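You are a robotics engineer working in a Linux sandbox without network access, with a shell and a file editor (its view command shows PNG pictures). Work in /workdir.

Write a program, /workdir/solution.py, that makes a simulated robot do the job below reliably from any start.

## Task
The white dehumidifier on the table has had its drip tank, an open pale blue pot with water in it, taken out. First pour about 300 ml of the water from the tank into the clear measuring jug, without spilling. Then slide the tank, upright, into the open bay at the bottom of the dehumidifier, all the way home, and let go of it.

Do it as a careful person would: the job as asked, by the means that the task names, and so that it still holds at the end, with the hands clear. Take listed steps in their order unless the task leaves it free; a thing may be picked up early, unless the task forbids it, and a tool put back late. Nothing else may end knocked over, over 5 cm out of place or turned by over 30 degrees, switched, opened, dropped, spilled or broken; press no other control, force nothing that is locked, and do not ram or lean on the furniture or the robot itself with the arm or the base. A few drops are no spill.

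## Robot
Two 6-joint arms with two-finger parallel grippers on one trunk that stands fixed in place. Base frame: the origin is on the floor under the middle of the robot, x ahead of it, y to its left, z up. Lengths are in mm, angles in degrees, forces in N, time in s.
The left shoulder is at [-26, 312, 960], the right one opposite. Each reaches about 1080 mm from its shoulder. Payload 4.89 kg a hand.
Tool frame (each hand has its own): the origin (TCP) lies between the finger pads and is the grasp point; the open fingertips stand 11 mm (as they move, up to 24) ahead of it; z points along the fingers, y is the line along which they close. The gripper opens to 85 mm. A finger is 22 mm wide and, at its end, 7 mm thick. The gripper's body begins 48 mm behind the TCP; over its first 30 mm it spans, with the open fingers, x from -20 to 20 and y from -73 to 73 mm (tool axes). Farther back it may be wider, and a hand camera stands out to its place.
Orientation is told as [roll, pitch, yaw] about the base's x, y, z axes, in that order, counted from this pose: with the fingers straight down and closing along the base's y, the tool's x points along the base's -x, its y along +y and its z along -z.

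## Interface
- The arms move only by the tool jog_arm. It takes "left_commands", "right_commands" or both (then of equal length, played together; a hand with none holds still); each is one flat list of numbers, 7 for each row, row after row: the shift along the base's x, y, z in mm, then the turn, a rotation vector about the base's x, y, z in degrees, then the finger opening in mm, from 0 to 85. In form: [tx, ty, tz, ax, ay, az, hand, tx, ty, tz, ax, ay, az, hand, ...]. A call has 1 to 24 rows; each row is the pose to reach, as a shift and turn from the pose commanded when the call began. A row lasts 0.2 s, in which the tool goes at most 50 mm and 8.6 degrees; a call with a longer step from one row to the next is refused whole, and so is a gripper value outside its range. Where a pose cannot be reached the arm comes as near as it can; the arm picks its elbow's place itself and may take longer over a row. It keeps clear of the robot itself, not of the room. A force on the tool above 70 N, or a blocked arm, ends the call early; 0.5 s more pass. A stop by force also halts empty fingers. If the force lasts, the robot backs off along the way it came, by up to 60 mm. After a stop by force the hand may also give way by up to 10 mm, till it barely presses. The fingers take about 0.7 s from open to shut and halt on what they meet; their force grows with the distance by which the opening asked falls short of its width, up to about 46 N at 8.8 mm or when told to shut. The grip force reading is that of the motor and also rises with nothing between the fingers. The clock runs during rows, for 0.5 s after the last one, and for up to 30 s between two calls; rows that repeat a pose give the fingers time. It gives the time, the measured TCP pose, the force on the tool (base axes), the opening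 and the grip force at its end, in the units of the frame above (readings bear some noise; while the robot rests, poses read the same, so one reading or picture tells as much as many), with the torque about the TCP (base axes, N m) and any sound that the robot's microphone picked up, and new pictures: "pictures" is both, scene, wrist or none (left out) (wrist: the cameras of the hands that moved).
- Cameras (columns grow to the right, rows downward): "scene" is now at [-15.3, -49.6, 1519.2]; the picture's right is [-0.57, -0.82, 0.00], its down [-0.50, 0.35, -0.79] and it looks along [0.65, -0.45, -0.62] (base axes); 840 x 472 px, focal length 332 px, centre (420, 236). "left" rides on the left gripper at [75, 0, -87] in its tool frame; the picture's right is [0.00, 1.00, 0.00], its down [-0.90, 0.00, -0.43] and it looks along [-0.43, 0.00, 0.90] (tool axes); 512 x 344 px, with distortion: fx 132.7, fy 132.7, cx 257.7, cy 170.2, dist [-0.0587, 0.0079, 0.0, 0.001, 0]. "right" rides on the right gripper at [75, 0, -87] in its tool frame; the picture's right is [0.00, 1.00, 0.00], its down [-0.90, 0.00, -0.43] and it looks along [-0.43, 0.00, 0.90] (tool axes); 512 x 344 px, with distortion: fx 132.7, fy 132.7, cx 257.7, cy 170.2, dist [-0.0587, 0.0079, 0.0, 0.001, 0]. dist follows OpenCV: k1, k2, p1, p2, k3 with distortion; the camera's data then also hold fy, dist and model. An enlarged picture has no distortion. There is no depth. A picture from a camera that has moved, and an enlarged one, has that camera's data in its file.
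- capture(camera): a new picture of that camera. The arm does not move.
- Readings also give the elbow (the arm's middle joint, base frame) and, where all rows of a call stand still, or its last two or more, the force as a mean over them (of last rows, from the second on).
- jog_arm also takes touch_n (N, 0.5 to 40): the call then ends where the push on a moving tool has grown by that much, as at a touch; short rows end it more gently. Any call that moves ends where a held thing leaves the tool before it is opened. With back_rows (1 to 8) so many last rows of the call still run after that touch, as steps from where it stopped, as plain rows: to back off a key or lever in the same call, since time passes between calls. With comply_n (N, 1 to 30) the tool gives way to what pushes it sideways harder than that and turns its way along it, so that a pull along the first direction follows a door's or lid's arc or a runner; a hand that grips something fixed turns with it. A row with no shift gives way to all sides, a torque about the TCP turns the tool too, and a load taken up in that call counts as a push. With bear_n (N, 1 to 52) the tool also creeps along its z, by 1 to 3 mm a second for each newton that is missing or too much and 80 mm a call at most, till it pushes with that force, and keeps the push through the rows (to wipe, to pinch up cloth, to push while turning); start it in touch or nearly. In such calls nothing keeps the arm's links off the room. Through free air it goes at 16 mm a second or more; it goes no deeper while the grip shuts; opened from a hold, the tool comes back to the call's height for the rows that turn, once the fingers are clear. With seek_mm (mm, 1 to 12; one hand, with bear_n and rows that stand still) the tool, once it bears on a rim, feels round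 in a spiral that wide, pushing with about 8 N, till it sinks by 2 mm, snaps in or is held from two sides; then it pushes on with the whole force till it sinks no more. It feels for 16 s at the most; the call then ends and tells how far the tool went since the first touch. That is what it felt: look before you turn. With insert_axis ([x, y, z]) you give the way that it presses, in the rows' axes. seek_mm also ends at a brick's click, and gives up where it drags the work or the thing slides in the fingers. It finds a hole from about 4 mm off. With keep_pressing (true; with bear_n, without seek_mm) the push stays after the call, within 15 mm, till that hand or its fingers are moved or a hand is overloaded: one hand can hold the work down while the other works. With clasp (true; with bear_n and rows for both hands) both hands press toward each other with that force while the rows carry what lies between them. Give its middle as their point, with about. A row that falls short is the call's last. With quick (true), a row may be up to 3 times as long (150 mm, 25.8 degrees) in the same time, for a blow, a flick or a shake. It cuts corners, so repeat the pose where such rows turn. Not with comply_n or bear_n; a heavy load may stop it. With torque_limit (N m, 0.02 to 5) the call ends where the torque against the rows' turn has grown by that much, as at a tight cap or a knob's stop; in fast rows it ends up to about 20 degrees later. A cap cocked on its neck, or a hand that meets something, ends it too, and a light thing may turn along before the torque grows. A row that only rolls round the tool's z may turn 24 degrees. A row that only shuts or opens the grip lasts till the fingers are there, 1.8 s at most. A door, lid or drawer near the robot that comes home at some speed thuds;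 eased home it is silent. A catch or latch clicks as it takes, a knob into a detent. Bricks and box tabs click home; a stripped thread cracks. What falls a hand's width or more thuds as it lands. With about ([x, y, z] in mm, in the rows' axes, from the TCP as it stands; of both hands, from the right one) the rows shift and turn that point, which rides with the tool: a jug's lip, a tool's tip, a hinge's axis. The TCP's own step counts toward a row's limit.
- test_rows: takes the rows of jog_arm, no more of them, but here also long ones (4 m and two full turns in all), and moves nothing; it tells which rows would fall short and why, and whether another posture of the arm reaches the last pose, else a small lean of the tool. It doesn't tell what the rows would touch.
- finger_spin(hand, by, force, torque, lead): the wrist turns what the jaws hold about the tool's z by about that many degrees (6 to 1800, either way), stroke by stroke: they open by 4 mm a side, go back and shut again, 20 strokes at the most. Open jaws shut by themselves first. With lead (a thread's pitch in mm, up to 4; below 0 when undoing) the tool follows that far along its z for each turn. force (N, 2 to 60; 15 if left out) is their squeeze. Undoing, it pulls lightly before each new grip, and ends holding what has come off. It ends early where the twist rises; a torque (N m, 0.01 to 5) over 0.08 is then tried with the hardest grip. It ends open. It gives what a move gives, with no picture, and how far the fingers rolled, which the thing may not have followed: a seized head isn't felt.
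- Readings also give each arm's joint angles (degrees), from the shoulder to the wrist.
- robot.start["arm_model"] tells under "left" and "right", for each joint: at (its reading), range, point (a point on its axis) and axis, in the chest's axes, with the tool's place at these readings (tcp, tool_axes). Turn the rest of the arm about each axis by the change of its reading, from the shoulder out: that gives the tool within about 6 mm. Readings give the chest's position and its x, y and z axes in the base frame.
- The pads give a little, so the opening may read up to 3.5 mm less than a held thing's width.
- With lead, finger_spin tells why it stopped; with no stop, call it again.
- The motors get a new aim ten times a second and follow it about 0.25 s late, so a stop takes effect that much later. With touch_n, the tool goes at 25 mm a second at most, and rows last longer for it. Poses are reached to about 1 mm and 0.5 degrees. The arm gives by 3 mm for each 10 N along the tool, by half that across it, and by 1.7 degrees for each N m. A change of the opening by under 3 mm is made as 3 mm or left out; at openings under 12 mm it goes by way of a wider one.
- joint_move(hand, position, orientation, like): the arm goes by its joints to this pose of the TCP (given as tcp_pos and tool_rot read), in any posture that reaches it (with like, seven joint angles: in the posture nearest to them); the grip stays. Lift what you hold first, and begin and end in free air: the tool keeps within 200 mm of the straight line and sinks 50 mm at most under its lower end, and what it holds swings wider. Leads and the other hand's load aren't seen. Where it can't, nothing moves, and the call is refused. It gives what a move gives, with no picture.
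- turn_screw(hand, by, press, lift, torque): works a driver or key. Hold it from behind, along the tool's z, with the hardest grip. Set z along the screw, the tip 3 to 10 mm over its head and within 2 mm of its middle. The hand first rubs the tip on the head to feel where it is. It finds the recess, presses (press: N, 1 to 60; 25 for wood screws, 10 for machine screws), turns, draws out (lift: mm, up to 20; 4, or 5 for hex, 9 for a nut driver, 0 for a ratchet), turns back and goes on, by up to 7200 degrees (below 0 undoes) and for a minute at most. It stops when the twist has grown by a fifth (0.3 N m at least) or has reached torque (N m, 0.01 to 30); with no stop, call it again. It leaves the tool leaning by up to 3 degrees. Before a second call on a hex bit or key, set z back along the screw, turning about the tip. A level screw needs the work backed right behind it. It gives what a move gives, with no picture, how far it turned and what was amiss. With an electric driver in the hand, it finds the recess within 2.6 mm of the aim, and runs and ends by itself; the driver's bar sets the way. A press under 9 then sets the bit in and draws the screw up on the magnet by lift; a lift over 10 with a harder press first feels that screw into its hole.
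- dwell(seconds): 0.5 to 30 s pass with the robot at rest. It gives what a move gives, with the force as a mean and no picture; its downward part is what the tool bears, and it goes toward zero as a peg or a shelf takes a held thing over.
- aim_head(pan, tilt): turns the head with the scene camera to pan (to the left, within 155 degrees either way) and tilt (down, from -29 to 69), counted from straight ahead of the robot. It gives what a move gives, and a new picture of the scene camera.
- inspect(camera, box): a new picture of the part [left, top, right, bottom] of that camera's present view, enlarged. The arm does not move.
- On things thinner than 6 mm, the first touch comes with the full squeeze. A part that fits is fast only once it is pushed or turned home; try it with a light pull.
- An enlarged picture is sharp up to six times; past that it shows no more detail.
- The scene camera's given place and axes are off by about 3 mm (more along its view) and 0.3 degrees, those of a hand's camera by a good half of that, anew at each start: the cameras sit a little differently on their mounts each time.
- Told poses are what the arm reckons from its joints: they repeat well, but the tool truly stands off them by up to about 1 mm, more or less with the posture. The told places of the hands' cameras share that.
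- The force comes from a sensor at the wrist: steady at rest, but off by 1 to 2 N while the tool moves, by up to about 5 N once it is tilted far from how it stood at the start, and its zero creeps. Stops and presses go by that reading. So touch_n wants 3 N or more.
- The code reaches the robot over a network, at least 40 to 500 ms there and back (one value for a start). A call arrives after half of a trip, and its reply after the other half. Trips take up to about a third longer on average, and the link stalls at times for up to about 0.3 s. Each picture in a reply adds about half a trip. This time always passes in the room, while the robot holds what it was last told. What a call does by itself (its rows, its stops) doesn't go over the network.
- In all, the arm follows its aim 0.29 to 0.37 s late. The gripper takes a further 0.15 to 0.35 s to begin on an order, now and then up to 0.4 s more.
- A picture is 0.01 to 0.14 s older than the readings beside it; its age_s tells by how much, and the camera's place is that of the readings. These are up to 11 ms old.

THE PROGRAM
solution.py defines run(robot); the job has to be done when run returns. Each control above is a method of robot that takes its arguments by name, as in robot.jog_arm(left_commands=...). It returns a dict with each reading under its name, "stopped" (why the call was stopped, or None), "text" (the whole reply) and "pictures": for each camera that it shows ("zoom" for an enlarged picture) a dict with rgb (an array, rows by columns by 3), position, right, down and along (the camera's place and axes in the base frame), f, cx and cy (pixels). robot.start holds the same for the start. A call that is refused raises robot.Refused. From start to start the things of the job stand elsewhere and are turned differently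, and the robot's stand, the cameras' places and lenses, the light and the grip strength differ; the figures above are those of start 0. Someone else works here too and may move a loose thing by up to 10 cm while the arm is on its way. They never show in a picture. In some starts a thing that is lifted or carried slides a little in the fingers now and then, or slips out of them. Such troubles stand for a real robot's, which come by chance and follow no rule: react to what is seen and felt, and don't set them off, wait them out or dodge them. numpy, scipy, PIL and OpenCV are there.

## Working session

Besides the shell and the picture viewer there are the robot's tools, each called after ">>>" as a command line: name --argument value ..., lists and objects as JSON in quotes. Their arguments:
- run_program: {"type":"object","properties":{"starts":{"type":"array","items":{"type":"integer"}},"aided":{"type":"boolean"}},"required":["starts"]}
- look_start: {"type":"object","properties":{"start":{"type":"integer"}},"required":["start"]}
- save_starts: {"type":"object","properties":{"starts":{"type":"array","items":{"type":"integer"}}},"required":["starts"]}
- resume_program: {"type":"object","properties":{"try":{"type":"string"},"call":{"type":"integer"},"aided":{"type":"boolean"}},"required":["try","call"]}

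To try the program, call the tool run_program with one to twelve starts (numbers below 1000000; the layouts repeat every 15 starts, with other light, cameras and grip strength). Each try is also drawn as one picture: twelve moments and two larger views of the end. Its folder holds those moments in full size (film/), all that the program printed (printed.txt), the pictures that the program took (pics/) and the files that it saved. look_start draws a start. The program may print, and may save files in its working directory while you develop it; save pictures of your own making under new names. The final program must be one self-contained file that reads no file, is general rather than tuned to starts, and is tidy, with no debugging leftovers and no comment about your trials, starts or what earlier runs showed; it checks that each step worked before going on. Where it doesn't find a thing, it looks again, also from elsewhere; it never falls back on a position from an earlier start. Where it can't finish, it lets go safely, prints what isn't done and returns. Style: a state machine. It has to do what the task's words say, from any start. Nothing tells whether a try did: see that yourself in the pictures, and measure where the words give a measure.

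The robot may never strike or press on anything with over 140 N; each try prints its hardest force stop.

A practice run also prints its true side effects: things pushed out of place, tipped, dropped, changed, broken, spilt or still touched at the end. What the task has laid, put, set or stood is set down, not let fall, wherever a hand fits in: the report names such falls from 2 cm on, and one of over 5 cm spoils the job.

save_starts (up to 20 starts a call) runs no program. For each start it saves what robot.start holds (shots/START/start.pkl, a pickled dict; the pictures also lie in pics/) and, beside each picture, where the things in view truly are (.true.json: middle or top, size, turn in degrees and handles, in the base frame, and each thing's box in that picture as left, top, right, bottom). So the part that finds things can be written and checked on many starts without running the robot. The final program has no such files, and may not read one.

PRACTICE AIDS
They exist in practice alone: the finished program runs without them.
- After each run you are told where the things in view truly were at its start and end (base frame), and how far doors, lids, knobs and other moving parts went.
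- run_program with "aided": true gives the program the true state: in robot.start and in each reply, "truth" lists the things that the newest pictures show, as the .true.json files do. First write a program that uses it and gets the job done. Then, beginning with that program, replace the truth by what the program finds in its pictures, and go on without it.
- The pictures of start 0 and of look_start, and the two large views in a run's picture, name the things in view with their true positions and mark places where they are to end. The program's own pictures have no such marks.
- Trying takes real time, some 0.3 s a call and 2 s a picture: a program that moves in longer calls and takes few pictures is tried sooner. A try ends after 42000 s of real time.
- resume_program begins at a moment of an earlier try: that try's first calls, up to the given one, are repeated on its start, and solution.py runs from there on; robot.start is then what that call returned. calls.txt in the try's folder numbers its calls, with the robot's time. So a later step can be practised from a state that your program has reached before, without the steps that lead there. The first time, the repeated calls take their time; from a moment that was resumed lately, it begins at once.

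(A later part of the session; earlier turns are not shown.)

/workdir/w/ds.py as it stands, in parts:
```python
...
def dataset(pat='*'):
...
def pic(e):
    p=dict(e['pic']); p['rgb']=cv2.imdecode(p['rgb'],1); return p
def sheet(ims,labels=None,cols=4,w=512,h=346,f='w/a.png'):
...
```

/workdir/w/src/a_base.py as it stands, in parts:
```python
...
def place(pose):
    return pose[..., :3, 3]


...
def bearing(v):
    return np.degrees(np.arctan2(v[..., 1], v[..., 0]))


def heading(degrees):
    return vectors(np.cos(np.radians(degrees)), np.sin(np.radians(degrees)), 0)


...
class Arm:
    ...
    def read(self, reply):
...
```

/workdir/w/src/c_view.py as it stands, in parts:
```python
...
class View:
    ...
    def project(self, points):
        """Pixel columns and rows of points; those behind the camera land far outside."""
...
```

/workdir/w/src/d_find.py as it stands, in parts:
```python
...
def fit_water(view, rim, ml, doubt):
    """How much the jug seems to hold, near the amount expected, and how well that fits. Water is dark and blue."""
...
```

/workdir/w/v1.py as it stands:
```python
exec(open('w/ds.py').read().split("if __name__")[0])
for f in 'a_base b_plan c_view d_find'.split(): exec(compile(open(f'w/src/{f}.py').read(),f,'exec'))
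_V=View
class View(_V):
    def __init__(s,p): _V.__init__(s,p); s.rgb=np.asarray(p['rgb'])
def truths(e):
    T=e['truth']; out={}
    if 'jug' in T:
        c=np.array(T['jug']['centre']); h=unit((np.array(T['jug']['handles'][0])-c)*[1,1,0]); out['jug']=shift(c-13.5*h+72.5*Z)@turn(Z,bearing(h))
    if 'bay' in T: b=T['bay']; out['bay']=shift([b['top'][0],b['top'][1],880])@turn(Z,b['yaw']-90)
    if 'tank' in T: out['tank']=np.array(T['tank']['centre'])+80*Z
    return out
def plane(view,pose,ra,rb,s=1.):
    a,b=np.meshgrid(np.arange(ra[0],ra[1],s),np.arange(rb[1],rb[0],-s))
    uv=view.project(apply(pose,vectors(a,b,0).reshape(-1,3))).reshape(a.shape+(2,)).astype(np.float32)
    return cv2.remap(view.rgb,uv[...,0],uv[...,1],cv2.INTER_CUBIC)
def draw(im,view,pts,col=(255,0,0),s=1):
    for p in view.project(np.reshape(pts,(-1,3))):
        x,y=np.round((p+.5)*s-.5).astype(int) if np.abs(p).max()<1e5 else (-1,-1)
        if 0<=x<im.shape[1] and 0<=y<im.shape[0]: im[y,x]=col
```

>>> run_program --starts '[100,101,102,103,104,105,106,107,108,109,110,4]' --aided true

```text
start 100: the program ran to its end; ended at 186 s after 79 calls; force stops 0; side effects: none; picture: runs/019_start100/film.png
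truly, at the start (base frame, mm): dehumidifier tank middle [844.0, -459.0, 960.0], turned -124.0 degrees; measuring jug middle [376.0, -611.0, 952.0], turned 113.0 degrees; dehumidifier bay top [1001.0, -201.0, 910.0], turned -45.0 degrees
truly, at the end (base frame, mm): dehumidifier tank middle [1009.0, -188.0, 990.0], turned -13.0 degrees; measuring jug middle [376.0, -611.0, 952.0], turned 113.0 degrees; dehumidifier fan middle [888.0, -215.0, 1270.0], turned to -0.0 degrees (shut 0.0, open 360.0); dehumidifier dial middle [996.0, -333.0, 1245.0], turned to 0.0 degrees (shut 0.0, open 120.0); dehumidifier middle [1025.0, -176.0, 1130.0], turned -45.0 degrees
truly, parts that move: dehumidifier fan turns from 0 (shut) to 360 (open) degrees: -0 at the start, -0 to -0 on the way, -0 at the end; dehumidifier dial turns from 0 (shut) to 120 (open) degrees: 0 at the start, 0 to 0 on the way, 0 at the end; laundry scale tare button slides from 0 (shut) to 2 (open) mm: -0 at the start, -0 to -0 on the way, -0 at the end
c7 t10 survey st.23 st.73 ft.71 sc.66 sc.68
c11 t16 find_bay fc.66 err [ 3.  -3.1 -2.4] 0.4
c17 t27 find_jug sj.5/.31 sj.65/.18 err [-1.   2.3 -1.9]
c19 t31 find_tank pt.7 at [293.4  71.4 160. ] err [ 4.4  0.4 -2.4]
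~~ c29 pick t=52.6 [ 2.6 -3.6  2.6] tilt 0 1 op 6.5
c34 t62 pick ft.69 fh-1.16 w513 p0 lag2.0
c45 t91 measure fh-0.57 sj.39/.18 w513 p0 lag2.0
c54 t120 pour fh-2.13 tilt73.6
drift 13
c65 t146 measure fh-1.01 sj.39/.18 w513 p300 lag2.0
c73 t169 enter_bay fh-0.62 at [ 66.5  -4.2 190. ] err [ 0.2  1.7 -2.4]
c77 t184 push at [-14.8  -3.5 190. ] err [ 3.8  0.3 -2.4]
c79 t185 find_tank pt.6 at [-14.8  -3.5 190. ] err [ 2.1 -0.3 -2.4]
The jug holds about 300 ml.
The tank is home in the bay.

start 101: the program ran to its end; ended at 204 s after 85 calls; force stops 0; side effects: none; picture: runs/019_start101/film.png
truly, at the start (base frame, mm): dehumidifier tank middle [884.0, 510.0, 960.0], turned 14.0 degrees; measuring jug middle [721.0, 170.0, 952.0], turned 111.0 degrees; dehumidifier bay top [850.0, 865.0, 910.0], turned 0.0 degrees; driver charger middle [-3380.0, 20.0, 936.0], turned 90.0 degrees
truly, at the end (base frame, mm): dehumidifier tank middle [849.0, 882.0, 990.0], turned 103.0 degrees; measuring jug middle [721.0, 170.0, 952.0], turned 111.0 degrees; driver charger middle [-3380.0, 20.0, 936.0], turned 90.0 degrees; dehumidifier middle [850.0, 900.0, 1130.0], turned 0.0 degrees
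truly, parts that move: dehumidifier fan turns from 0 (shut) to 360 (open) degrees: -0 at the start, -0 to -0 on the way, -0 at the end; dehumidifier dial turns from 0 (shut) to 120 (open) degrees: 0 at the start, 0 to 0 on the way, 0 at the end; laundry scale tare button slides from 0 (shut) to 2 (open) mm: -0 at the start, -0 to -0 on the way, -0 at the end; iron heat dial turns from 0 (shut) to 270 (open) degrees: 0 at the start, 0 to 0 on the way, 0 at the end
c7 t9 survey st.79 st.4 ft.68 sc.62 sc.58
c11 t17 find_bay fc.63 err [ 2.7 -0.1  2.2] 0.3
c17 t28 find_jug sj.38/.32 sj.65/.17 err [ 2.4 -0.5  2.7]
c19 t31 find_tank pt.72 at [355.  34. 160.] err [-0.   3.1  2.2]
~~ c29 pick t=52.2 [ 1.7  1.4 -1.5] tilt 0 1 op 7.2
c34 t61 pick ft.74 fh-0.16 w527 p0 lag2.0
c45 t86 measure fh.17 sj.58/.2 w527 p0 lag2.0
c57 t127 pour fh-0.7 tilt73.0
drift -20
c71 t165 measure fh.59 sj.59/.19 w527 p300 lag2.0
c79 t187 enter_bay fh.21 at [ 73.   1. 190.] err [-1.2 -0.6  2.2]
c83 t202 push at [-17.  -1. 190.] err [5.7 0.9 2.2]
c85 t204 find_tank pt.55 at [-17.  -1. 190.] err [1.  3.3 2.2]
The jug holds about 300 ml.
The tank is home in the bay.

start 102: the program ran to its end; ended at 200 s after 80 calls; force stops 0; side effects: none; picture: runs/019_start102/film.png
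truly, at the start (base frame, mm): dehumidifier tank middle [974.0, -364.0, 960.0], turned 129.0 degrees; measuring jug middle [448.0, -479.0, 952.0], turned -101.0 degrees; dehumidifier bay top [1071.0, -130.0, 910.0], turned -45.0 degrees; driver charger middle [-2518.0, 2262.0, 936.0], turned 45.0 degrees
truly, at the end (base frame, mm): dehumidifier tank middle [1081.0, -117.0, 990.0], turned -177.0 degrees; measuring jug middle [448.0, -479.0, 952.0], turned -101.0 degrees; driver charger middle [-2518.0, 2262.0, 936.0], turned 45.0 degrees; dehumidifier fan middle [958.0, -145.0, 1270.0], turned to -0.0 degrees (shut 0.0, open 360.0); dehumidifier dial middle [1067.0, -262.0, 1245.0], turned to 0.0 degrees (shut 0.0, open 120.0); dehumidifier middle [1096.0, -106.0, 1130.0], turned -45.0 degrees; lint roller middle [778.0, -551.0, 906.0], turned -45.0 degrees
truly, parts that move: dehumidifier fan turns from 0 (shut) to 360 (open) degrees: -0 at the start, -0 to -0 on the way, -0 at the end; dehumidifier dial turns from 0 (shut) to 120 (open) degrees: 0 at the start, 0 to 0 on the way, 0 at the end; stain spray trigger turns from 0 (shut) to 20 (open) degrees: -0 at the start, -0 to -0 on the way, -0 at the end; laundry scale tare button slides from 0 (shut) to 2 (open) mm: -0 at the start, -0 to -0 on the way, -0 at the end
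c7 t10 survey st.29 st.69 ft.62 sc.68 sc.68
c11 t18 find_bay fc.66 err [ 4.3 -2.  -0.1] -0.1
c17 t29 find_jug sj.34/.33 sj.5/.29 err [0.  1.5 0.4]
c19 t33 find_tank pt.71 at [234.1  96.9 160. ] err [-1.6  2.8 -0.1]
~~ c30 pick t=60.3 [ 2.2 -1.2  1. ] tilt 0 1 op 7.6
c35 t70 pick ft.69 fh-1.76 w510 p0 lag2.0
c46 t100 measure fh-1.56 sj.43/.19 w510 p0 lag2.0
c55 t131 pour fh-2.9 tilt73.7
drift -12
c66 t157 measure fh-2.09 sj.42/.18 w510 p300 lag2.0
c74 t182 enter_bay fh-1.48 at [ 66.5  -1.4 190. ] err [ 0.7 -0.6 -0.1]
c78 t197 push at [-16.3  -2.1 190. ] err [ 6.5  0.2 -0.1]
c80 t199 find_tank pt.72 at [-16.3  -2.1 190. ] err [ 4.8 -0.6 -0.1]
The jug holds about 300 ml.
The tank is home in the bay.

start 103: the program ran to its end; ended at 210 s after 81 calls; force stops 0; side effects: none; picture: runs/019_start103/film.png
truly, at the start (base frame, mm): dehumidifier tank middle [383.0, -963.0, 960.0], turned 14.0 degrees; measuring jug middle [225.0, -704.0, 952.0], turned -77.0 degrees; dehumidifier bay top [615.0, -850.0, 910.0], turned -90.0 degrees; driver charger middle [-229.0, 3380.0, 936.0], turned 0.0 degrees
truly, at the end (base frame, mm): dehumidifier tank middle [630.0, -850.0, 990.0], turned -46.0 degrees; measuring jug middle [225.0, -704.0, 952.0], turned -77.0 degrees; driver charger middle [-229.0, 3380.0, 936.0], turned 0.0 degrees; dehumidifier fan middle [525.0, -780.0, 1270.0], turned to -0.0 degrees (shut 0.0, open 360.0); dehumidifier middle [650.0, -850.0, 1130.0], turned -90.0 degrees
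truly, parts that move: dehumidifier fan turns from 0 (shut) to 360 (open) degrees: -0 at the start, -0 to -0 on the way, -0 at the end; dehumidifier dial turns from 0 (shut) to 120 (open) degrees: 0 at the start, 0 to 0 on the way, 0 at the end; stain spray trigger turns from 0 (shut) to 20 (open) degrees: -0 at the start, -0 to -0 on the way, -0 at the end; laundry scale tare button slides from 0 (shut) to 2 (open) mm: -0 at the start, -0 to -0 on the way, -0 at the end
c7 t10 survey st.49 st.76 ft.7 sc.6 sc.54
c11 t22 find_bay fc.55 err [2.8 1.2 1.4] 0.0
c19 t39 find_jug sj.36/.33 sj.34/.31 sj.62/.33 err [1.8 1.6 1.9]
c21 t42 find_tank pt.68 at [232. 113. 160.] err [0.4 3.3 1.4]
~~ c31 pick t=64.2 [ 1.4 -2.3 -1. ] tilt 0 0 op 6.0
c36 t74 pick ft.77 fh3.45 w506 p0 lag2.0
~~ c43 measure t=97.7 [0.2 1.2 2.5] tilt 3 0 op 6.0
c47 t105 measure fh-2.4 sj.32/.24 w506 p0 lag2.0
~~ c50 pour t=122.0 [-2.4  3.   5.3] tilt 46 51 op 6.0
c56 t136 pour fh-6.62 tilt73.9
drift 9
c67 t164 measure fh-7.29 sj.32/.2 w506 p300 lag2.0
~~ c68 enter_bay t=171.6 [ 0.4 -0.3  1.6] tilt 3 1 op 6.0
~~ c74 enter_bay t=188.5 [-4.2  0.8  2.6] tilt 0 0 op 39.5
c75 t192 enter_bay fh-0.51 at [ 68.   2. 190.] err [ 3.6 -0.7  1.4]
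c79 t207 push at [-15.   0. 190.] err [3.8 1.2 1.4]
c81 t209 find_tank pt.56 at [-15.   0. 190.] err [5.7 0.  1.4]
The jug holds about 300 ml.
The tank is home in the bay.

start 104: the program ran to its end; ended at 194 s after 80 calls; force stops 0; side effects: none; picture: runs/019_start104/film.png
truly, at the start (base frame, mm): dehumidifier tank middle [825.0, -457.0, 960.0], turned -90.0 degrees; measuring jug middle [388.0, -512.0, 952.0], turned -141.0 degrees; dehumidifier bay top [930.0, -272.0, 910.0], turned -45.0 degrees
truly, at the end (base frame, mm): dehumidifier tank middle [935.0, -262.0, 990.0], turned -167.0 degrees; measuring jug middle [388.0, -512.0, 952.0], turned -141.0 degrees; dehumidifier fan middle [810.0, -282.0, 1270.0], turned to 0.0 degrees (shut 0.0, open 360.0); dehumidifier dial middle [915.0, -403.0, 1245.0], turned to 0.0 degrees (shut 0.0, open 120.0); dehumidifier middle [949.0, -248.0, 1130.0], turned -47.0 degrees
truly, parts that move: dehumidifier fan turns from 0 (shut) to 360 (open) degrees: -0 at the start, -0 to -0 on the way, 0 at the end; dehumidifier dial turns from 0 (shut) to 120 (open) degrees: 0 at the start, 0 to 0 on the way, 0 at the end; laundry scale tare button slides from 0 (shut) to 2 (open) mm: -0 at the start, -0 to -0 on the way, -0 at the end
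c7 t10 survey st. st.76 ft.72 sc.61 sc.63
c11 t17 find_bay fc.61 err [-1.3 -4.8  0.8] 0.6
c17 t28 find_jug sj.44/.32 sj.6/.32 err [2.9 3.  1.3]
c19 t31 find_tank pt.72 at [205.1  56.6 160. ] err [-4.3  1.8  0.8]
~~ c29 pick t=52.5 [1.3 0.2 0.2] tilt 1 0 op 7.3
c34 t62 pick ft.75 fh.62 w401 p0 lag2.0
c46 t96 measure fh2.14 sj.33/.2 w401 p0 lag2.0
c55 t126 pour fh1.66 tilt78.4
drift 11
c66 t151 measure fh2.2 sj.32/.21 w401 p300 lag2.0
!! c74 enter_bay t=176.8 tank moved [-8.  2.  0.] tilt 0
c74 t177 enter_bay fh2.01 at [ 61.6  -1.4 190. ] err [-4.2  3.9  0.8]
c78 t192 push at [-15.6   0.9 190. ] err [-4.7 -1.5  0.8]
c80 t194 find_tank pt.67 at [-15.6   0.9 190. ] err [ 1.6 -4.2  0.8]
The jug holds about 300 ml.
The tank is home in the bay.

start 105: the program ran to its end; ended at 198 s after 79 calls; force stops 0; side effects: none; picture: runs/019_start105/film.png
truly, at the start (base frame, mm): dehumidifier tank middle [977.0, -317.0, 960.0], turned -38.0 degrees; measuring jug middle [490.0, -458.0, 952.0], turned 89.0 degrees; dehumidifier bay top [1071.0, -131.0, 910.0], turned -45.0 degrees
truly, at the end (base frame, mm): dehumidifier tank middle [1082.0, -120.0, 990.0], turned 12.0 degrees; measuring jug middle [490.0, -458.0, 952.0], turned 89.0 degrees; dehumidifier dial middle [1067.0, -262.0, 1245.0], turned to 0.0 degrees (shut 0.0, open 120.0); dehumidifier fan middle [958.0, -145.0, 1270.0], turned to 0.0 degrees (shut 0.0, open 360.0); dehumidifier middle [1096.0, -106.0, 1130.0], turned -45.0 degrees; lint roller middle [778.0, -552.0, 906.0], turned -45.0 degrees
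truly, parts that move: dehumidifier fan turns from 0 (shut) to 360 (open) degrees: -0 at the start, -0 to -0 on the way, 0 at the end; dehumidifier dial turns from 0 (shut) to 120 (open) degrees: 0 at the start, 0 to 0 on the way, 0 at the end; laundry scale tare button slides from 0 (shut) to 2 (open) mm: -0 at the start, -0 to -0 on the way, -0 at the end
c7 t11 survey st.27 st.7 ft.63 sc.63 sc.63
c11 t19 find_bay fc.58 err [ 0.3 -0.4  2.1] 0.4
c17 t31 find_jug sj.44/.3 sj.62/.34 err [-0.1  0.4  2.6]
c19 t36 find_tank pt.65 at [198.   65.1 160. ] err [ 3.7 -0.2  2.1]
~~ c29 pick t=56.3 [ 1.   1.1 -1.3] tilt 1 1 op 7.3
c34 t66 pick ft.63 fh5.27 w432 p0 lag2.0
~~ c35 measure t=76.6 [ 0.6  7.1 -2.8] tilt 4 0 op 6.3
c45 t97 measure fh6.25 sj.39/.21 w432 p0 lag2.0
c54 t128 pour fh6. tilt77.0
drift -6
c65 t155 measure fh6.83 sj.38/.22 w432 p300 lag2.0
~~ c70 enter_bay t=173.2 [ 2.1  3.9 -7. ] tilt 3 1 op 4.3
c73 t180 enter_bay fh7.71 at [ 60.8   2.8 190. ] err [ 3.6 -3.3  2.1]
c77 t196 push at [-15.6   0.  190. ] err [ 1.9 -0.5  2.1]
c79 t198 find_tank pt.73 at [-15.6   0.  190. ] err [-0.7 -0.7  2.1]
The jug holds about 300 ml.
The tank is home in the bay.

start 106: the program ran to its end; ended at 261 s after 119 calls; force stops 0; side effects: none; picture: runs/019_start106/film.png
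truly, at the start (base frame, mm): dehumidifier tank middle [760.0, -368.0, 960.0], turned 51.0 degrees; measuring jug middle [404.0, -634.0, 952.0], turned 131.0 degrees; dehumidifier bay top [1071.0, -201.0, 910.0], turned -45.0 degrees
truly, at the end (base frame, mm): dehumidifier tank middle [1083.0, -192.0, 990.0], turned 172.0 degrees; measuring jug middle [404.0, -634.0, 952.0], turned 131.0 degrees; dehumidifier dial middle [1067.0, -333.0, 1245.0], turned to 0.0 degrees (shut 0.0, open 120.0); dehumidifier fan middle [958.0, -215.0, 1270.0], turned to 0.0 degrees (shut 0.0, open 360.0); dehumidifier middle [1096.0, -176.0, 1130.0], turned -45.0 degrees
truly, parts that move: dehumidifier fan turns from 0 (shut) to 360 (open) degrees: -0 at the start, -0 to -0 on the way, 0 at the end; dehumidifier dial turns from 0 (shut) to 120 (open) degrees: 0 at the start, 0 to 0 on the way, 0 at the end; laundry scale tare button slides from 0 (shut) to 2 (open) mm: -0 at the start, -0 to -0 on the way, -0 at the end
] tilt 0 1 op 7.1
~~ c30 pick t=54.8 [ -2.    6.4 -35.4] tilt 1 0 op 6.0
c34 t62 pick ft.73 fh33.63 w412 p0 lag2.0
pick: the tank has slid in the fingers
time: 69.7|left_tcp_pos: [391.8, 523.8, 1488.4]|left_tool_rot: [0.1, -32.1, 39.7]|left_force: [0.1, 2.9, 1.2]|left_ft_torque: [-0.43, 0.04, -0.12]|left_opening: 85.1|left_grip_force: 0.0|left_joint angles: [-40.0, -22.1, 0.0, 65.2, 75.2, 89.9, -0.2]|left_elbow: [-57.9, 311.9, 1354.0]|right_tcp_pos: [714.9, -312.5, 1051.2]|right_tool_rot: [-3.7, 28.4, 38.3]|right_force: [-0.5, 1.7, 13.2]|right_ft_torque: [0.13, 0.4, 0.06]|right_opening: 6.0|right_grip_force: 59.7|right_joint angles: [4.4, 38.4, 0.0, 50.5, 66.6, 108.5, -31.2]|right_elbow: [322.0, -393.1, 1293.1]|right joints allow a turn about the tool's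 z of: [200.0, -140.0]|chest position: [-0.2, 0.1, 960.1]|chest axes: [[1.0, 0.0, 0.0003], 
c38 t70 recover at [ 343.7 -100.4  161. ] err [-6.5 -0.3 -0.2]
recover: the right arm fell short of its aim
time: 72.5|left_tcp_pos: [392.4, 523.5, 1488.3]|left_tool_rot: [0.1, -32.1, 39.7]|left_force: [0.0, 3.2, 0.6]|left_ft_torque: [-0.43, -0.01, -0.14]|left_opening: 85.1|left_grip_force: 0.1|left_joint angles: [-40.0, -22.1, 0.0, 65.2, 75.2, 90.0, -0.2]|left_elbow: [-57.9, 311.9, 1354.0]|right_tcp_pos: [714.6, -312.3, 1078.1]|right_tool_rot: [-3.5, 28.4, 38.4]|right_force: [1.4, 1.4, -4.2]|right_ft_torque: [0.2, 0.34, 0.0]|right_opening: 6.0|right_grip_force: 58.6|right_joint angles: [4.4, 38.6, 0.0, 46.1, 62.4, 108.4, -31.3]|right_elbow: [323.8, -393.0, 1292.1]|right joints allow a turn about the tool's z of: [200.0, -140.0]|chest position: [0.2, -0.1, 960.1]|chest axes: [[1.0, 0.0, -0.0001], 
c40 t72 recover at [ 344.4 -101.1  188. ] err [ -7.2   0.4 -27.2]
recover: the right arm fell short of its aim
c47 t85 recover at [342.9 -99.7 160. ] err [-6.  -1.1  0.8]
c51 t91 find_bay fc.63 err [4.5 2.1 0.5] 0.2
c57 t102 find_jug sj.47/.33 sj.62/.22 err [ 2.7 -0.4  1. ]
c59 t105 find_tank pt.75 at [342.9 -99.7 160. ] err [-0.2  3.1  0.5]
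~~ c69 pick t=124.7 [ 1.  -2.1  0.7] tilt 0 1 op 7.1
c74 t134 pick ft.75 fh-0.43 w406 p0 lag2.0
c85 t163 measure fh-1.47 sj.44/.21 w406 p0 lag2.0
c94 t193 pour fh-3.44 tilt78.2
drift -8
c105 t219 measure fh-0.92 sj.45/.22 w406 p300 lag2.0
c113 t243 enter_bay fh.39 at [ 66.5   1.4 190. ] err [1.3 0.8 0.5]
c117 t258 push at [-14.8   2.1 190. ] err [ 5.4 -0.1  0.5]
c119 t260 find_tank pt.61 at [-14.8   2.1 190. ] err [-0.1  2.   0.5]
The jug holds about 300 ml.
The tank is home in the bay.

start 107: the program ran to its end; ended at 314 s after 144 calls; force stops 0; side effects: none; picture: runs/019_start107/film.png
truly, at the start (base frame, mm): dehumidifier tank middle [895.0, -360.0, 960.0], turned 34.0 degrees; measuring jug middle [535.0, -477.0, 952.0], turned -31.0 degrees; dehumidifier bay top [1071.0, -130.0, 910.0], turned -45.0 degrees; driver charger middle [-2518.0, 2262.0, 936.0], turned 45.0 degrees
truly, at the end (base frame, mm): dehumidifier tank middle [1083.0, -120.0, 990.0], turned -168.0 degrees; measuring jug middle [535.0, -477.0, 952.0], turned -31.0 degrees; driver charger middle [-2518.0, 2262.0, 936.0], turned 45.0 degrees; dehumidifier dial middle [1067.0, -262.0, 1245.0], turned to 0.0 degrees (shut 0.0, open 120.0); dehumidifier fan middle [958.0, -145.0, 1270.0], turned to -0.0 degrees (shut 0.0, open 360.0); dehumidifier middle [1096.0, -106.0, 1130.0], turned -45.0 degrees; lint roller middle [778.0, -551.0, 906.0], turned -45.0 degrees
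truly, parts that move: dehumidifier fan turns from 0 (shut) to 360 (open) degrees: -0 at the start, -0 to -0 on the way, -0 at the end; dehumidifier dial turns from 0 (shut) to 120 (open) degrees: 0 at the start, 0 to 0 on the way, 0 at the end; stain spray trigger turns from 0 (shut) to 20 (open) degrees: -0 at the start, -0 to -0 on the way, -0 at the end; laundry scale tare button slides from 0 (shut) to 2 (open) mm: -0 at the start, -0 to -0 on the way, -0 at the end
 [-0.6 -2.4  2.3]
c19 t32 find_tank pt.68 at [287.1  38.2 160. ] err [3.4 1.3 1.8]
~~ c29 pick t=51.9 [ 2.6 -1.2 -0.8] tilt 0 1 op 7.2
c34 t61 pick ft.75 fh.42 w585 p0 lag2.0
~~ c35 measure t=71.9 [ 1.2  8.7 -4.6] tilt 7 0 op 5.7
c46 t96 measure fh5.83 sj.41/.21 w585 p0 lag2.0
~~ c47 pour t=103.5 [ 4.4  8.2 -9.9] tilt 9 0 op 5.7
~~ c49 pour t=110.2 [-0.6 12.3 -2.6] tilt 46 48 op 4.8
~~ c55 pour t=124.5 [ 3.9  9.7 -8.9] tilt 9 0 op 5.1
c55 t124 pour fh3.62 tilt70.9
c57 t129 measure fh13.11 w585 p0 lag2.0
measure: the tank has slid in the fingers
~~ c63 recover t=141.9 [  3.8  17.9 -17.8] tilt 0 0 op 39.9
c64 t145 recover at [305.5  42.4 160. ] err [-17.4  -3.8   1.8]
c68 t151 find_bay fc.6 err [ 5.6 -0.2  1.5] 0.5
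c74 t161 find_jug sj.57/.38 sj.58/.19 err [-2.7 -0.2  2. ]
c76 t164 find_tank pt.71 at [305.5  42.4 160. ] err [ 3.  -0.3  1.5]
~~ c86 pick t=182.8 [ 2.1 -1.3 -0.5] tilt 0 1 op 7.5
~~ c87 pick t=184.8 [ 18.2   2.4 -70.7] tilt 0 1 op 0.0
.. c88 pick t=185.6 {} stopped in row 1 (right hand): the held thing left the tool; the commanded pose is now the
time: 185.6|left_tcp_pos: [392.1, 523.8, 1488.3]|left_tool_rot: [0.1, -32.0, 39.9]|left_force: [0.1, -1.0, -0.9]|left_ft_torque: [0.12, -0.06, 0.06]|left_opening: 85.2|left_grip_force: 0.1|left_joint angles: [-39.9, -22.0, 0.0, 65.0, 75.0, 90.1, 0.0]|left_elbow: [-57.7, 313.1, 1354.3]|right_tcp_pos: [935.1, -426.2, 1088.7]|right_tool_rot: [-4.2, 28.2, -137.0]|right_force: [-1.3, 0.9, -0.7]|right_ft_torque: [-0.07, -0.17, -0.12]|right_opening: 0.0|right_grip_force: 37.0|right_joint angles: [-16.4, 46.8, 0.0, 38.8, 96.9, 63.8, 122.3]|right_elbow: [359.0, -500.9, 1250.9]|right joints allow a turn about the tool's z of: [50.0, -290.0]|chest position: [-0.3, -0.1, 959.8]|chest axes: [[1.0, 0.0, 0
c88 t186 pick ft.76 w585 p0 lag2.0
pick: weighing was cut short
c91 t192 recover at [302.6  58.  160. ] err [  3.  -16.4   1.5]
c95 t197 find_bay fc.56 err [ 3.5 -0.2 -1.3] 0.5
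c101 t207 find_jug sj.41/.35 sj.48/.26 err [ 0.  -2.5 -0.8]
c103 t210 find_tank pt.7 at [302.6  58.  160. ] err [ 1.7  0.2 -1.3]
~~ c113 pick t=229.0 [ 3.5 -3.6  2.2] tilt 0 1 op 6.3
c118 t238 pick ft.77 fh-1.71 w520 p0 lag2.0
drift None
c130 t272 measure fh-1.3 sj.35/.18 w520 p300 lag2.0
c138 t296 enter_bay fh-0.79 at [ 68.6   0.7 190. ] err [-1.8 -0.  -1.3]
c142 t312 push at [-15.6   1.4 190. ] err [ 5.1 -1.8 -1.3]
c144 t313 find_tank pt.58 at [-15.6   1.4 190. ] err [-3.2  1.8 -1.3]
The jug holds about 300 ml.
The tank is home in the bay.

start 108: the program ran to its end; ended at 188 s after 80 calls; force stops 0; side effects: none; picture: runs/019_start108/film.png
truly, at the start (base frame, mm): dehumidifier tank middle [889.0, -589.0, 960.0], turned -92.0 degrees; measuring jug middle [593.0, -456.0, 952.0], turned -141.0 degrees; dehumidifier bay top [1071.0, -272.0, 910.0], turned -45.0 degrees
truly, at the end (base frame, mm): dehumidifier tank middle [1082.0, -261.0, 990.0], turned -134.0 degrees; measuring jug middle [593.0, -456.0, 952.0], turned -141.0 degrees; dehumidifier dial middle [1067.0, -403.0, 1245.0], turned to 0.0 degrees (shut 0.0, open 120.0); dehumidifier fan middle [958.0, -286.0, 1270.0], turned to -0.0 degrees (shut 0.0, open 360.0); dehumidifier middle [1096.0, -247.0, 1130.0], turned -45.0 degrees; static spray can middle [1129.0, -688.0, 1505.0], turned -134.0 degrees
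truly, parts that move: dehumidifier fan turns from 0 (shut) to 360 (open) degrees: -0 at the start, -0 to -0 on the way, -0 at the end; dehumidifier dial turns from 0 (shut) to 120 (open) degrees: 0 at the start, 0 to 0 on the way, 0 at the end; stain spray trigger turns from 0 (shut) to 20 (open) degrees: -0 at the start, -0 to -0 on the way, -0 at the end; laundry scale tare button slides from 0 (shut) to 2 (open) mm: -0 at the start, -0 to -0 on the way, -0 at the end
c7 t9 survey st.17 st.75 ft.68 sc.65 sc.66
c11 t16 find_bay fc.66 err [0.9 0.2 2.2] 0.3
c17 t28 find_jug sj.61/.32 sj.62/.22 err [ 1.2 -0.8  2.7]
c19 t32 find_tank pt.68 at [352.8  95.5 160. ] err [1.1 0.3 2.2]
~~ c29 pick t=50.7 [ 1.7  0.  -0.3] tilt 0 1 op 7.1
c34 t60 pick ft.7 fh1.98 w536 p0 lag2.0
c45 t89 measure fh2.9 sj.26/.2 w536 p0 lag2.0
c54 t116 pour fh2.93 tilt72.7
drift -5
c65 t140 measure fh1.02 sj.26/.2 w536 p300 lag2.0
c74 t171 enter_bay fh2.04 at [ 63.6   2.8 190. ] err [ 0.5 -3.1  2.2]
c78 t185 push at [-15.6   0.  190. ] err [2.5 0.1 2.2]
c80 t188 find_tank pt.74 at [-15.6   0.  190. ] err [ 0.2 -0.2  2.2]
The jug holds about 300 ml.
The tank is home in the bay.

start 109: the program ran to its end; ended at 207 s after 80 calls; force stops 0; side effects: none; picture: runs/019_start109/film.png
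truly, at the start (base frame, mm): dehumidifier tank middle [800.0, -499.0, 960.0], turned 171.0 degrees; measuring jug middle [260.0, -650.0, 952.0], turned -116.0 degrees; dehumidifier bay top [930.0, -272.0, 910.0], turned -45.0 degrees
truly, at the end (base frame, mm): dehumidifier tank middle [938.0, -259.0, 990.0], turned 101.0 degrees; measuring jug middle [260.0, -650.0, 952.0], turned -116.0 degrees; dehumidifier fan middle [817.0, -286.0, 1270.0], turned to 0.0 degrees (shut 0.0, open 360.0); dehumidifier dial middle [926.0, -404.0, 1245.0], turned to 0.0 degrees (shut 0.0, open 120.0); dehumidifier middle [955.0, -247.0, 1130.0], turned -45.0 degrees
truly, parts that move: dehumidifier fan turns from 0 (shut) to 360 (open) degrees: -0 at the start, -0 to -0 on the way, 0 at the end; dehumidifier dial turns from 0 (shut) to 120 (open) degrees: 0 at the start, 0 to 0 on the way, 0 at the end; stain spray trigger turns from 0 (shut) to 20 (open) degrees: -0 at the start, -0 to -0 on the way, -0 at the end; laundry scale tare button slides from 0 (shut) to 2 (open) mm: -0 at the start, -0 to -0 on the way, -0 at the end
c7 t10 survey st. st.75 ft.75 sc.69 sc.69
c11 t21 find_bay fc.63 err [ 3.7 -3.7 -0.2] 0.4
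c17 t33 find_jug sj.47/.36 sj.56/.18 err [0.9 4.  0.3]
c19 t37 find_tank pt.66 at [252.4  68.6 160. ] err [-2.3  1.2 -0.2]
~~ c29 pick t=60.2 [ 2.1 -3.   0.8] tilt 0 1 op 6.7
c34 t70 pick ft.68 fh-1.41 w499 p0 lag2.0
c46 t106 measure fh-0.15 sj.44/.2 w499 p0 lag2.0
c55 t135 pour fh-2.72 tilt74.1
drift -12
c66 t161 measure fh-0.8 sj.44/.21 w499 p300 lag2.0
c74 t188 enter_bay fh-0.68 at [ 68.6  -2.1 190. ] err [-1.2 -0.5 -0.2]
c78 t204 push at [-14.8  -3.5 190. ] err [ 4.6 -0.2 -0.2]
c80 t206 find_tank pt.67 at [-14.8  -3.5 190. ] err [ 2.1 -0.3 -0.2]
The jug holds about 300 ml.
The tank is home in the bay.

start 110: the program ran to its end; ended at 193 s after 80 calls; force stops 0; side effects: none; picture: runs/019_start110/film.png
truly, at the start (base frame, mm): dehumidifier tank middle [866.0, -244.0, 960.0], turned 13.0 degrees; measuring jug middle [522.0, -440.0, 952.0], turned 126.0 degrees; dehumidifier bay top [1071.0, -130.0, 910.0], turned -45.0 degrees
truly, at the end (base frame, mm): dehumidifier tank middle [1081.0, -119.0, 990.0], turned -57.0 degrees; measuring jug middle [522.0, -440.0, 952.0], turned 126.0 degrees; dehumidifier dial middle [1067.0, -262.0, 1245.0], turned to 0.0 degrees (shut 0.0, open 120.0); dehumidifier fan middle [958.0, -145.0, 1270.0], turned to -0.0 degrees (shut 0.0, open 360.0); dehumidifier middle [1096.0, -106.0, 1130.0], turned -45.0 degrees; lint roller middle [778.0, -551.0, 906.0], turned -45.0 degrees
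truly, parts that move: dehumidifier fan turns from 0 (shut) to 360 (open) degrees: -0 at the start, -0 to -0 on the way, -0 at the end; dehumidifier dial turns from 0 (shut) to 120 (open) degrees: 0 at the start, 0 to 0 on the way, 0 at the end; laundry scale tare button slides from 0 (shut) to 2 (open) mm: -0 at the start, -0 to -0 on the way, -0 at the end
c7 t10 survey st.3 st.71 ft.76 sc.6 sc.61
c11 t18 find_bay fc.55 err [ 3.1 -1.6  3.7] 0.2
c17 t29 find_jug sj.61/.34 sj.71/.26 err [ 3.1 -0.8  4.2]
c19 t32 find_tank pt.69 at [225.6 -64.3 160. ] err [-0.8  5.9  3.7]
~~ c29 pick t=51.2 [ 0.9  0.8 -2.1] tilt 0 1 op 7.3
c34 t61 pick ft.74 fh2.09 w509 p0 lag2.0
c46 t97 measure fh1.95 sj.33/.2 w509 p0 lag2.0
c55 t126 pour fh.91 tilt73.8
drift 0
c66 t151 measure fh2.31 sj.33/.17 w509 p300 lag2.0
c74 t175 enter_bay fh2.83 at [ 65.1  -0.  190. ] err [ 0.7 -1.   3.7]
c78 t190 push at [-14.8  -0.7 190. ] err [ 4.  -0.9  3.7]
c80 t193 find_tank pt.69 at [-14.8  -0.7 190. ] err [ 5.5 -3.1  3.7]
The jug holds about 300 ml.
The tank is home in the bay.

start 4: the program ran to its end; ended at 203 s after 86 calls; force stops 0; side effects: none; picture: runs/019_start4/film.png
truly, at the start (base frame, mm): dehumidifier tank middle [801.0, -499.0, 960.0], turned 172.0 degrees; measuring jug middle [260.0, -650.0, 952.0], turned -116.0 degrees; dehumidifier bay top [930.0, -272.0, 910.0], turned -45.0 degrees
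truly, at the end (base frame, mm): dehumidifier tank middle [941.0, -261.0, 990.0], turned 114.0 degrees; measuring jug middle [260.0, -650.0, 952.0], turned -116.0 degrees; dehumidifier fan middle [817.0, -286.0, 1270.0], turned to 0.0 degrees (shut 0.0, open 360.0); dehumidifier dial middle [926.0, -403.0, 1245.0], turned to 0.0 degrees (shut 0.0, open 120.0); dehumidifier middle [955.0, -247.0, 1130.0], turned -45.0 degrees
truly, parts that move: dehumidifier fan turns from 0 (shut) to 360 (open) degrees: -0 at the start, -0 to -0 on the way, 0 at the end; dehumidifier dial turns from 0 (shut) to 120 (open) degrees: 0 at the start, 0 to 0 on the way, 0 at the end; stain spray trigger turns from 0 (shut) to 20 (open) degrees: -0 at the start, -0 to -0 on the way, -0 at the end; laundry scale tare button slides from 0 (shut) to 2 (open) mm: -0 at the start, -0 to -0 on the way, -0 at the end
c7 t9 survey st. st.74 ft.67 sc.66 sc.65
c11 t16 find_bay fc.65 err [ 1.7 -0.7  0.7] 0.3
c17 t27 find_jug sj.48/.34 sj.62/.19 err [3.7 2.1 1.2]
c19 t31 find_tank pt.68 at [251.7  69.3 160. ] err [0.4 3.6 0.7]
~~ c29 pick t=51.5 [ 1.4 -3.1 -0.7] tilt 0 0 op 6.4
c34 t61 pick ft.72 fh5.14 w388 p0 lag2.0
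c46 t95 measure fh4.52 sj.34/.18 w388 p0 lag2.0
~~ c49 pour t=110.1 [-1.   1.9  3. ] tilt 51 55 op 6.0
c55 t125 pour fh-4.04 tilt79.0
drift -9
c66 t149 measure fh5.26 sj.39/.18 w388 p300 lag2.0
~~ c73 enter_bay t=171.7 [-5.1  0.9  3.6] tilt 0 0 op 39.6
c74 t175 enter_bay fh.27 at [ 60.8  -0.  190. ] err [ 4.3 -0.3  0.7]
c78 t187 push at [ 32.5  -1.4 190. ] err [-44.9   0.7   0.7]
The tank is not home yet.
c80 t189 find_tank pt.69 at [ 32.5  -1.4 190. ] err [ 3.3 -1.4  0.7]
c84 t200 push at [-15.6   0.  190. ] err [ 3.2 -0.8  0.7]
c86 t202 find_tank pt.63 at [-15.6   0.  190. ] err [ 3.9 -1.2  0.7]
The jug holds about 300 ml.
The tank is home in the bay.
```

```bash
cd /workdir && for d in runs/019_start*; do cp $d/data.pkl data/019_${d##*start}.pkl; done; cat > w/ed.py <<'EOF'
def sub(f,*pairs):
    f='/workdir/w/src/'+f; s=open(f).read()
    for a,b in pairs:
        assert s.count(a)>=1,(f,a)
        s=s.replace(a,b)
    open(f,'w').write(s)
def cut(f,start,end,new):
    f='/workdir/w/src/'+f; s=open(f).read(); a=s.index(start); b=s.index(end,a) if end else len(s)
    open(f,'w').write(s[:a]+new+s[b:])
EOF
grep -E 'push|enter' runs/019_start4/log.txt | cut -c1-120; sed -n 28,42p runs/019_start106/log.txt | cut -c1-100
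cat > w/t.py <<'EOF'
exec(open('w/v1.py').read())
D=dataset('01[78]*'); ims=[];L=[]
for k,d in D.items():
    for e in d:
        if e['tag']=='level':
            T=truths(e); v=View(pic(e)); j=place(T['jug'])
            # unwrap near wall and far wall on the true cone: rows = height
            az=bearing(v.eye-j); a,z=np.meshgrid(np.arange(-80,80,.5),np.arange(135,-8,-.25))
            P=j-145*Z+heading(az+a)*(50+.076*z)[...,None]+z[...,None]*Z
            uv=v.project(P).astype(np.float32); im=cv2.remap(v.rgb,uv[...,0],uv[...,1],cv2.INTER_CUBIC)
            for h in range(0,135,10): im[int((135-h)*4),:8 if h%50 else 20]=(255,0,0)
            ml=fit_water(v,j,300,20)[0]; h=42.6+(ml-300)/8.3; 
            if h<130: im[int((135-h)*4),-40:]=(0,255,0)
            ims.append(im); L.append(f'{k} {ml:.0f}')
sheet(ims,L,cols=6,w=320,h=572)
EOF
python3 w/t.py
```

```text
67 enter_bay jog_arm t=156.1 real=11.0 None
68 enter_bay jog_arm t=160.7 real=8.4 None
69 enter_bay capture t=None real=0.9 None
70 enter_bay jog_arm t=162.2 real=2.4 None
71 enter_bay jog_arm t=168.1 real=9.9 None
72 enter_bay jog_arm t=170.1 real=4.2 stopped in row 7 (right hand): the force on the tool changed by as much as was ask
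73 enter_bay jog_arm t=171.7 real=4.3 None
74 enter_bay jog_arm t=174.8 real=5.6 None
75 push jog_arm t=176.4 real=2.3 None
76 push jog_arm t=181.2 real=7.7 None
77 push jog_arm t=184.8 real=6.4 stopped in row 13 (right hand): the force on the tool changed by as much as was asked; 
78 push jog_arm t=187.3 real=3.8 None
81 push jog_arm t=190.8 real=2.2 None
82 push jog_arm t=192.7 real=3.2 None
83 push jog_arm t=197.7 real=8.6 stopped in row 18 (right hand): the force on the tool changed by as much as was asked; 
84 push jog_arm t=200.2 real=3.2 None
28 pick jog_arm t=50.5 real=2.5 None
29 pick jog_arm t=52.4 real=2.3 None
30 pick jog_arm t=54.8 real=3.7 None
31 pick jog_arm t=57.2 real=3.4 None
32 pick jog_arm t=59.7 real=3.4 None
33 pick jog_arm t=62.2 real=3.5 None
34 pick capture t=None real=0.7 None
35 recover dwell t=63.7 real=1.9 None
36 recover jog_arm t=64.7 real=1.5 None
37 recover jog_arm t=67.8 real=4.4 None
38 recover jog_arm t=69.7 real=2.9 None
39 recover dwell t=70.8 real=1.9 None
40 recover jog_arm t=72.5 real=2.7 None
41 recover dwell t=73.7 real=1.7 None
42 recover jog_arm t=74.8 real=1.7 None
```

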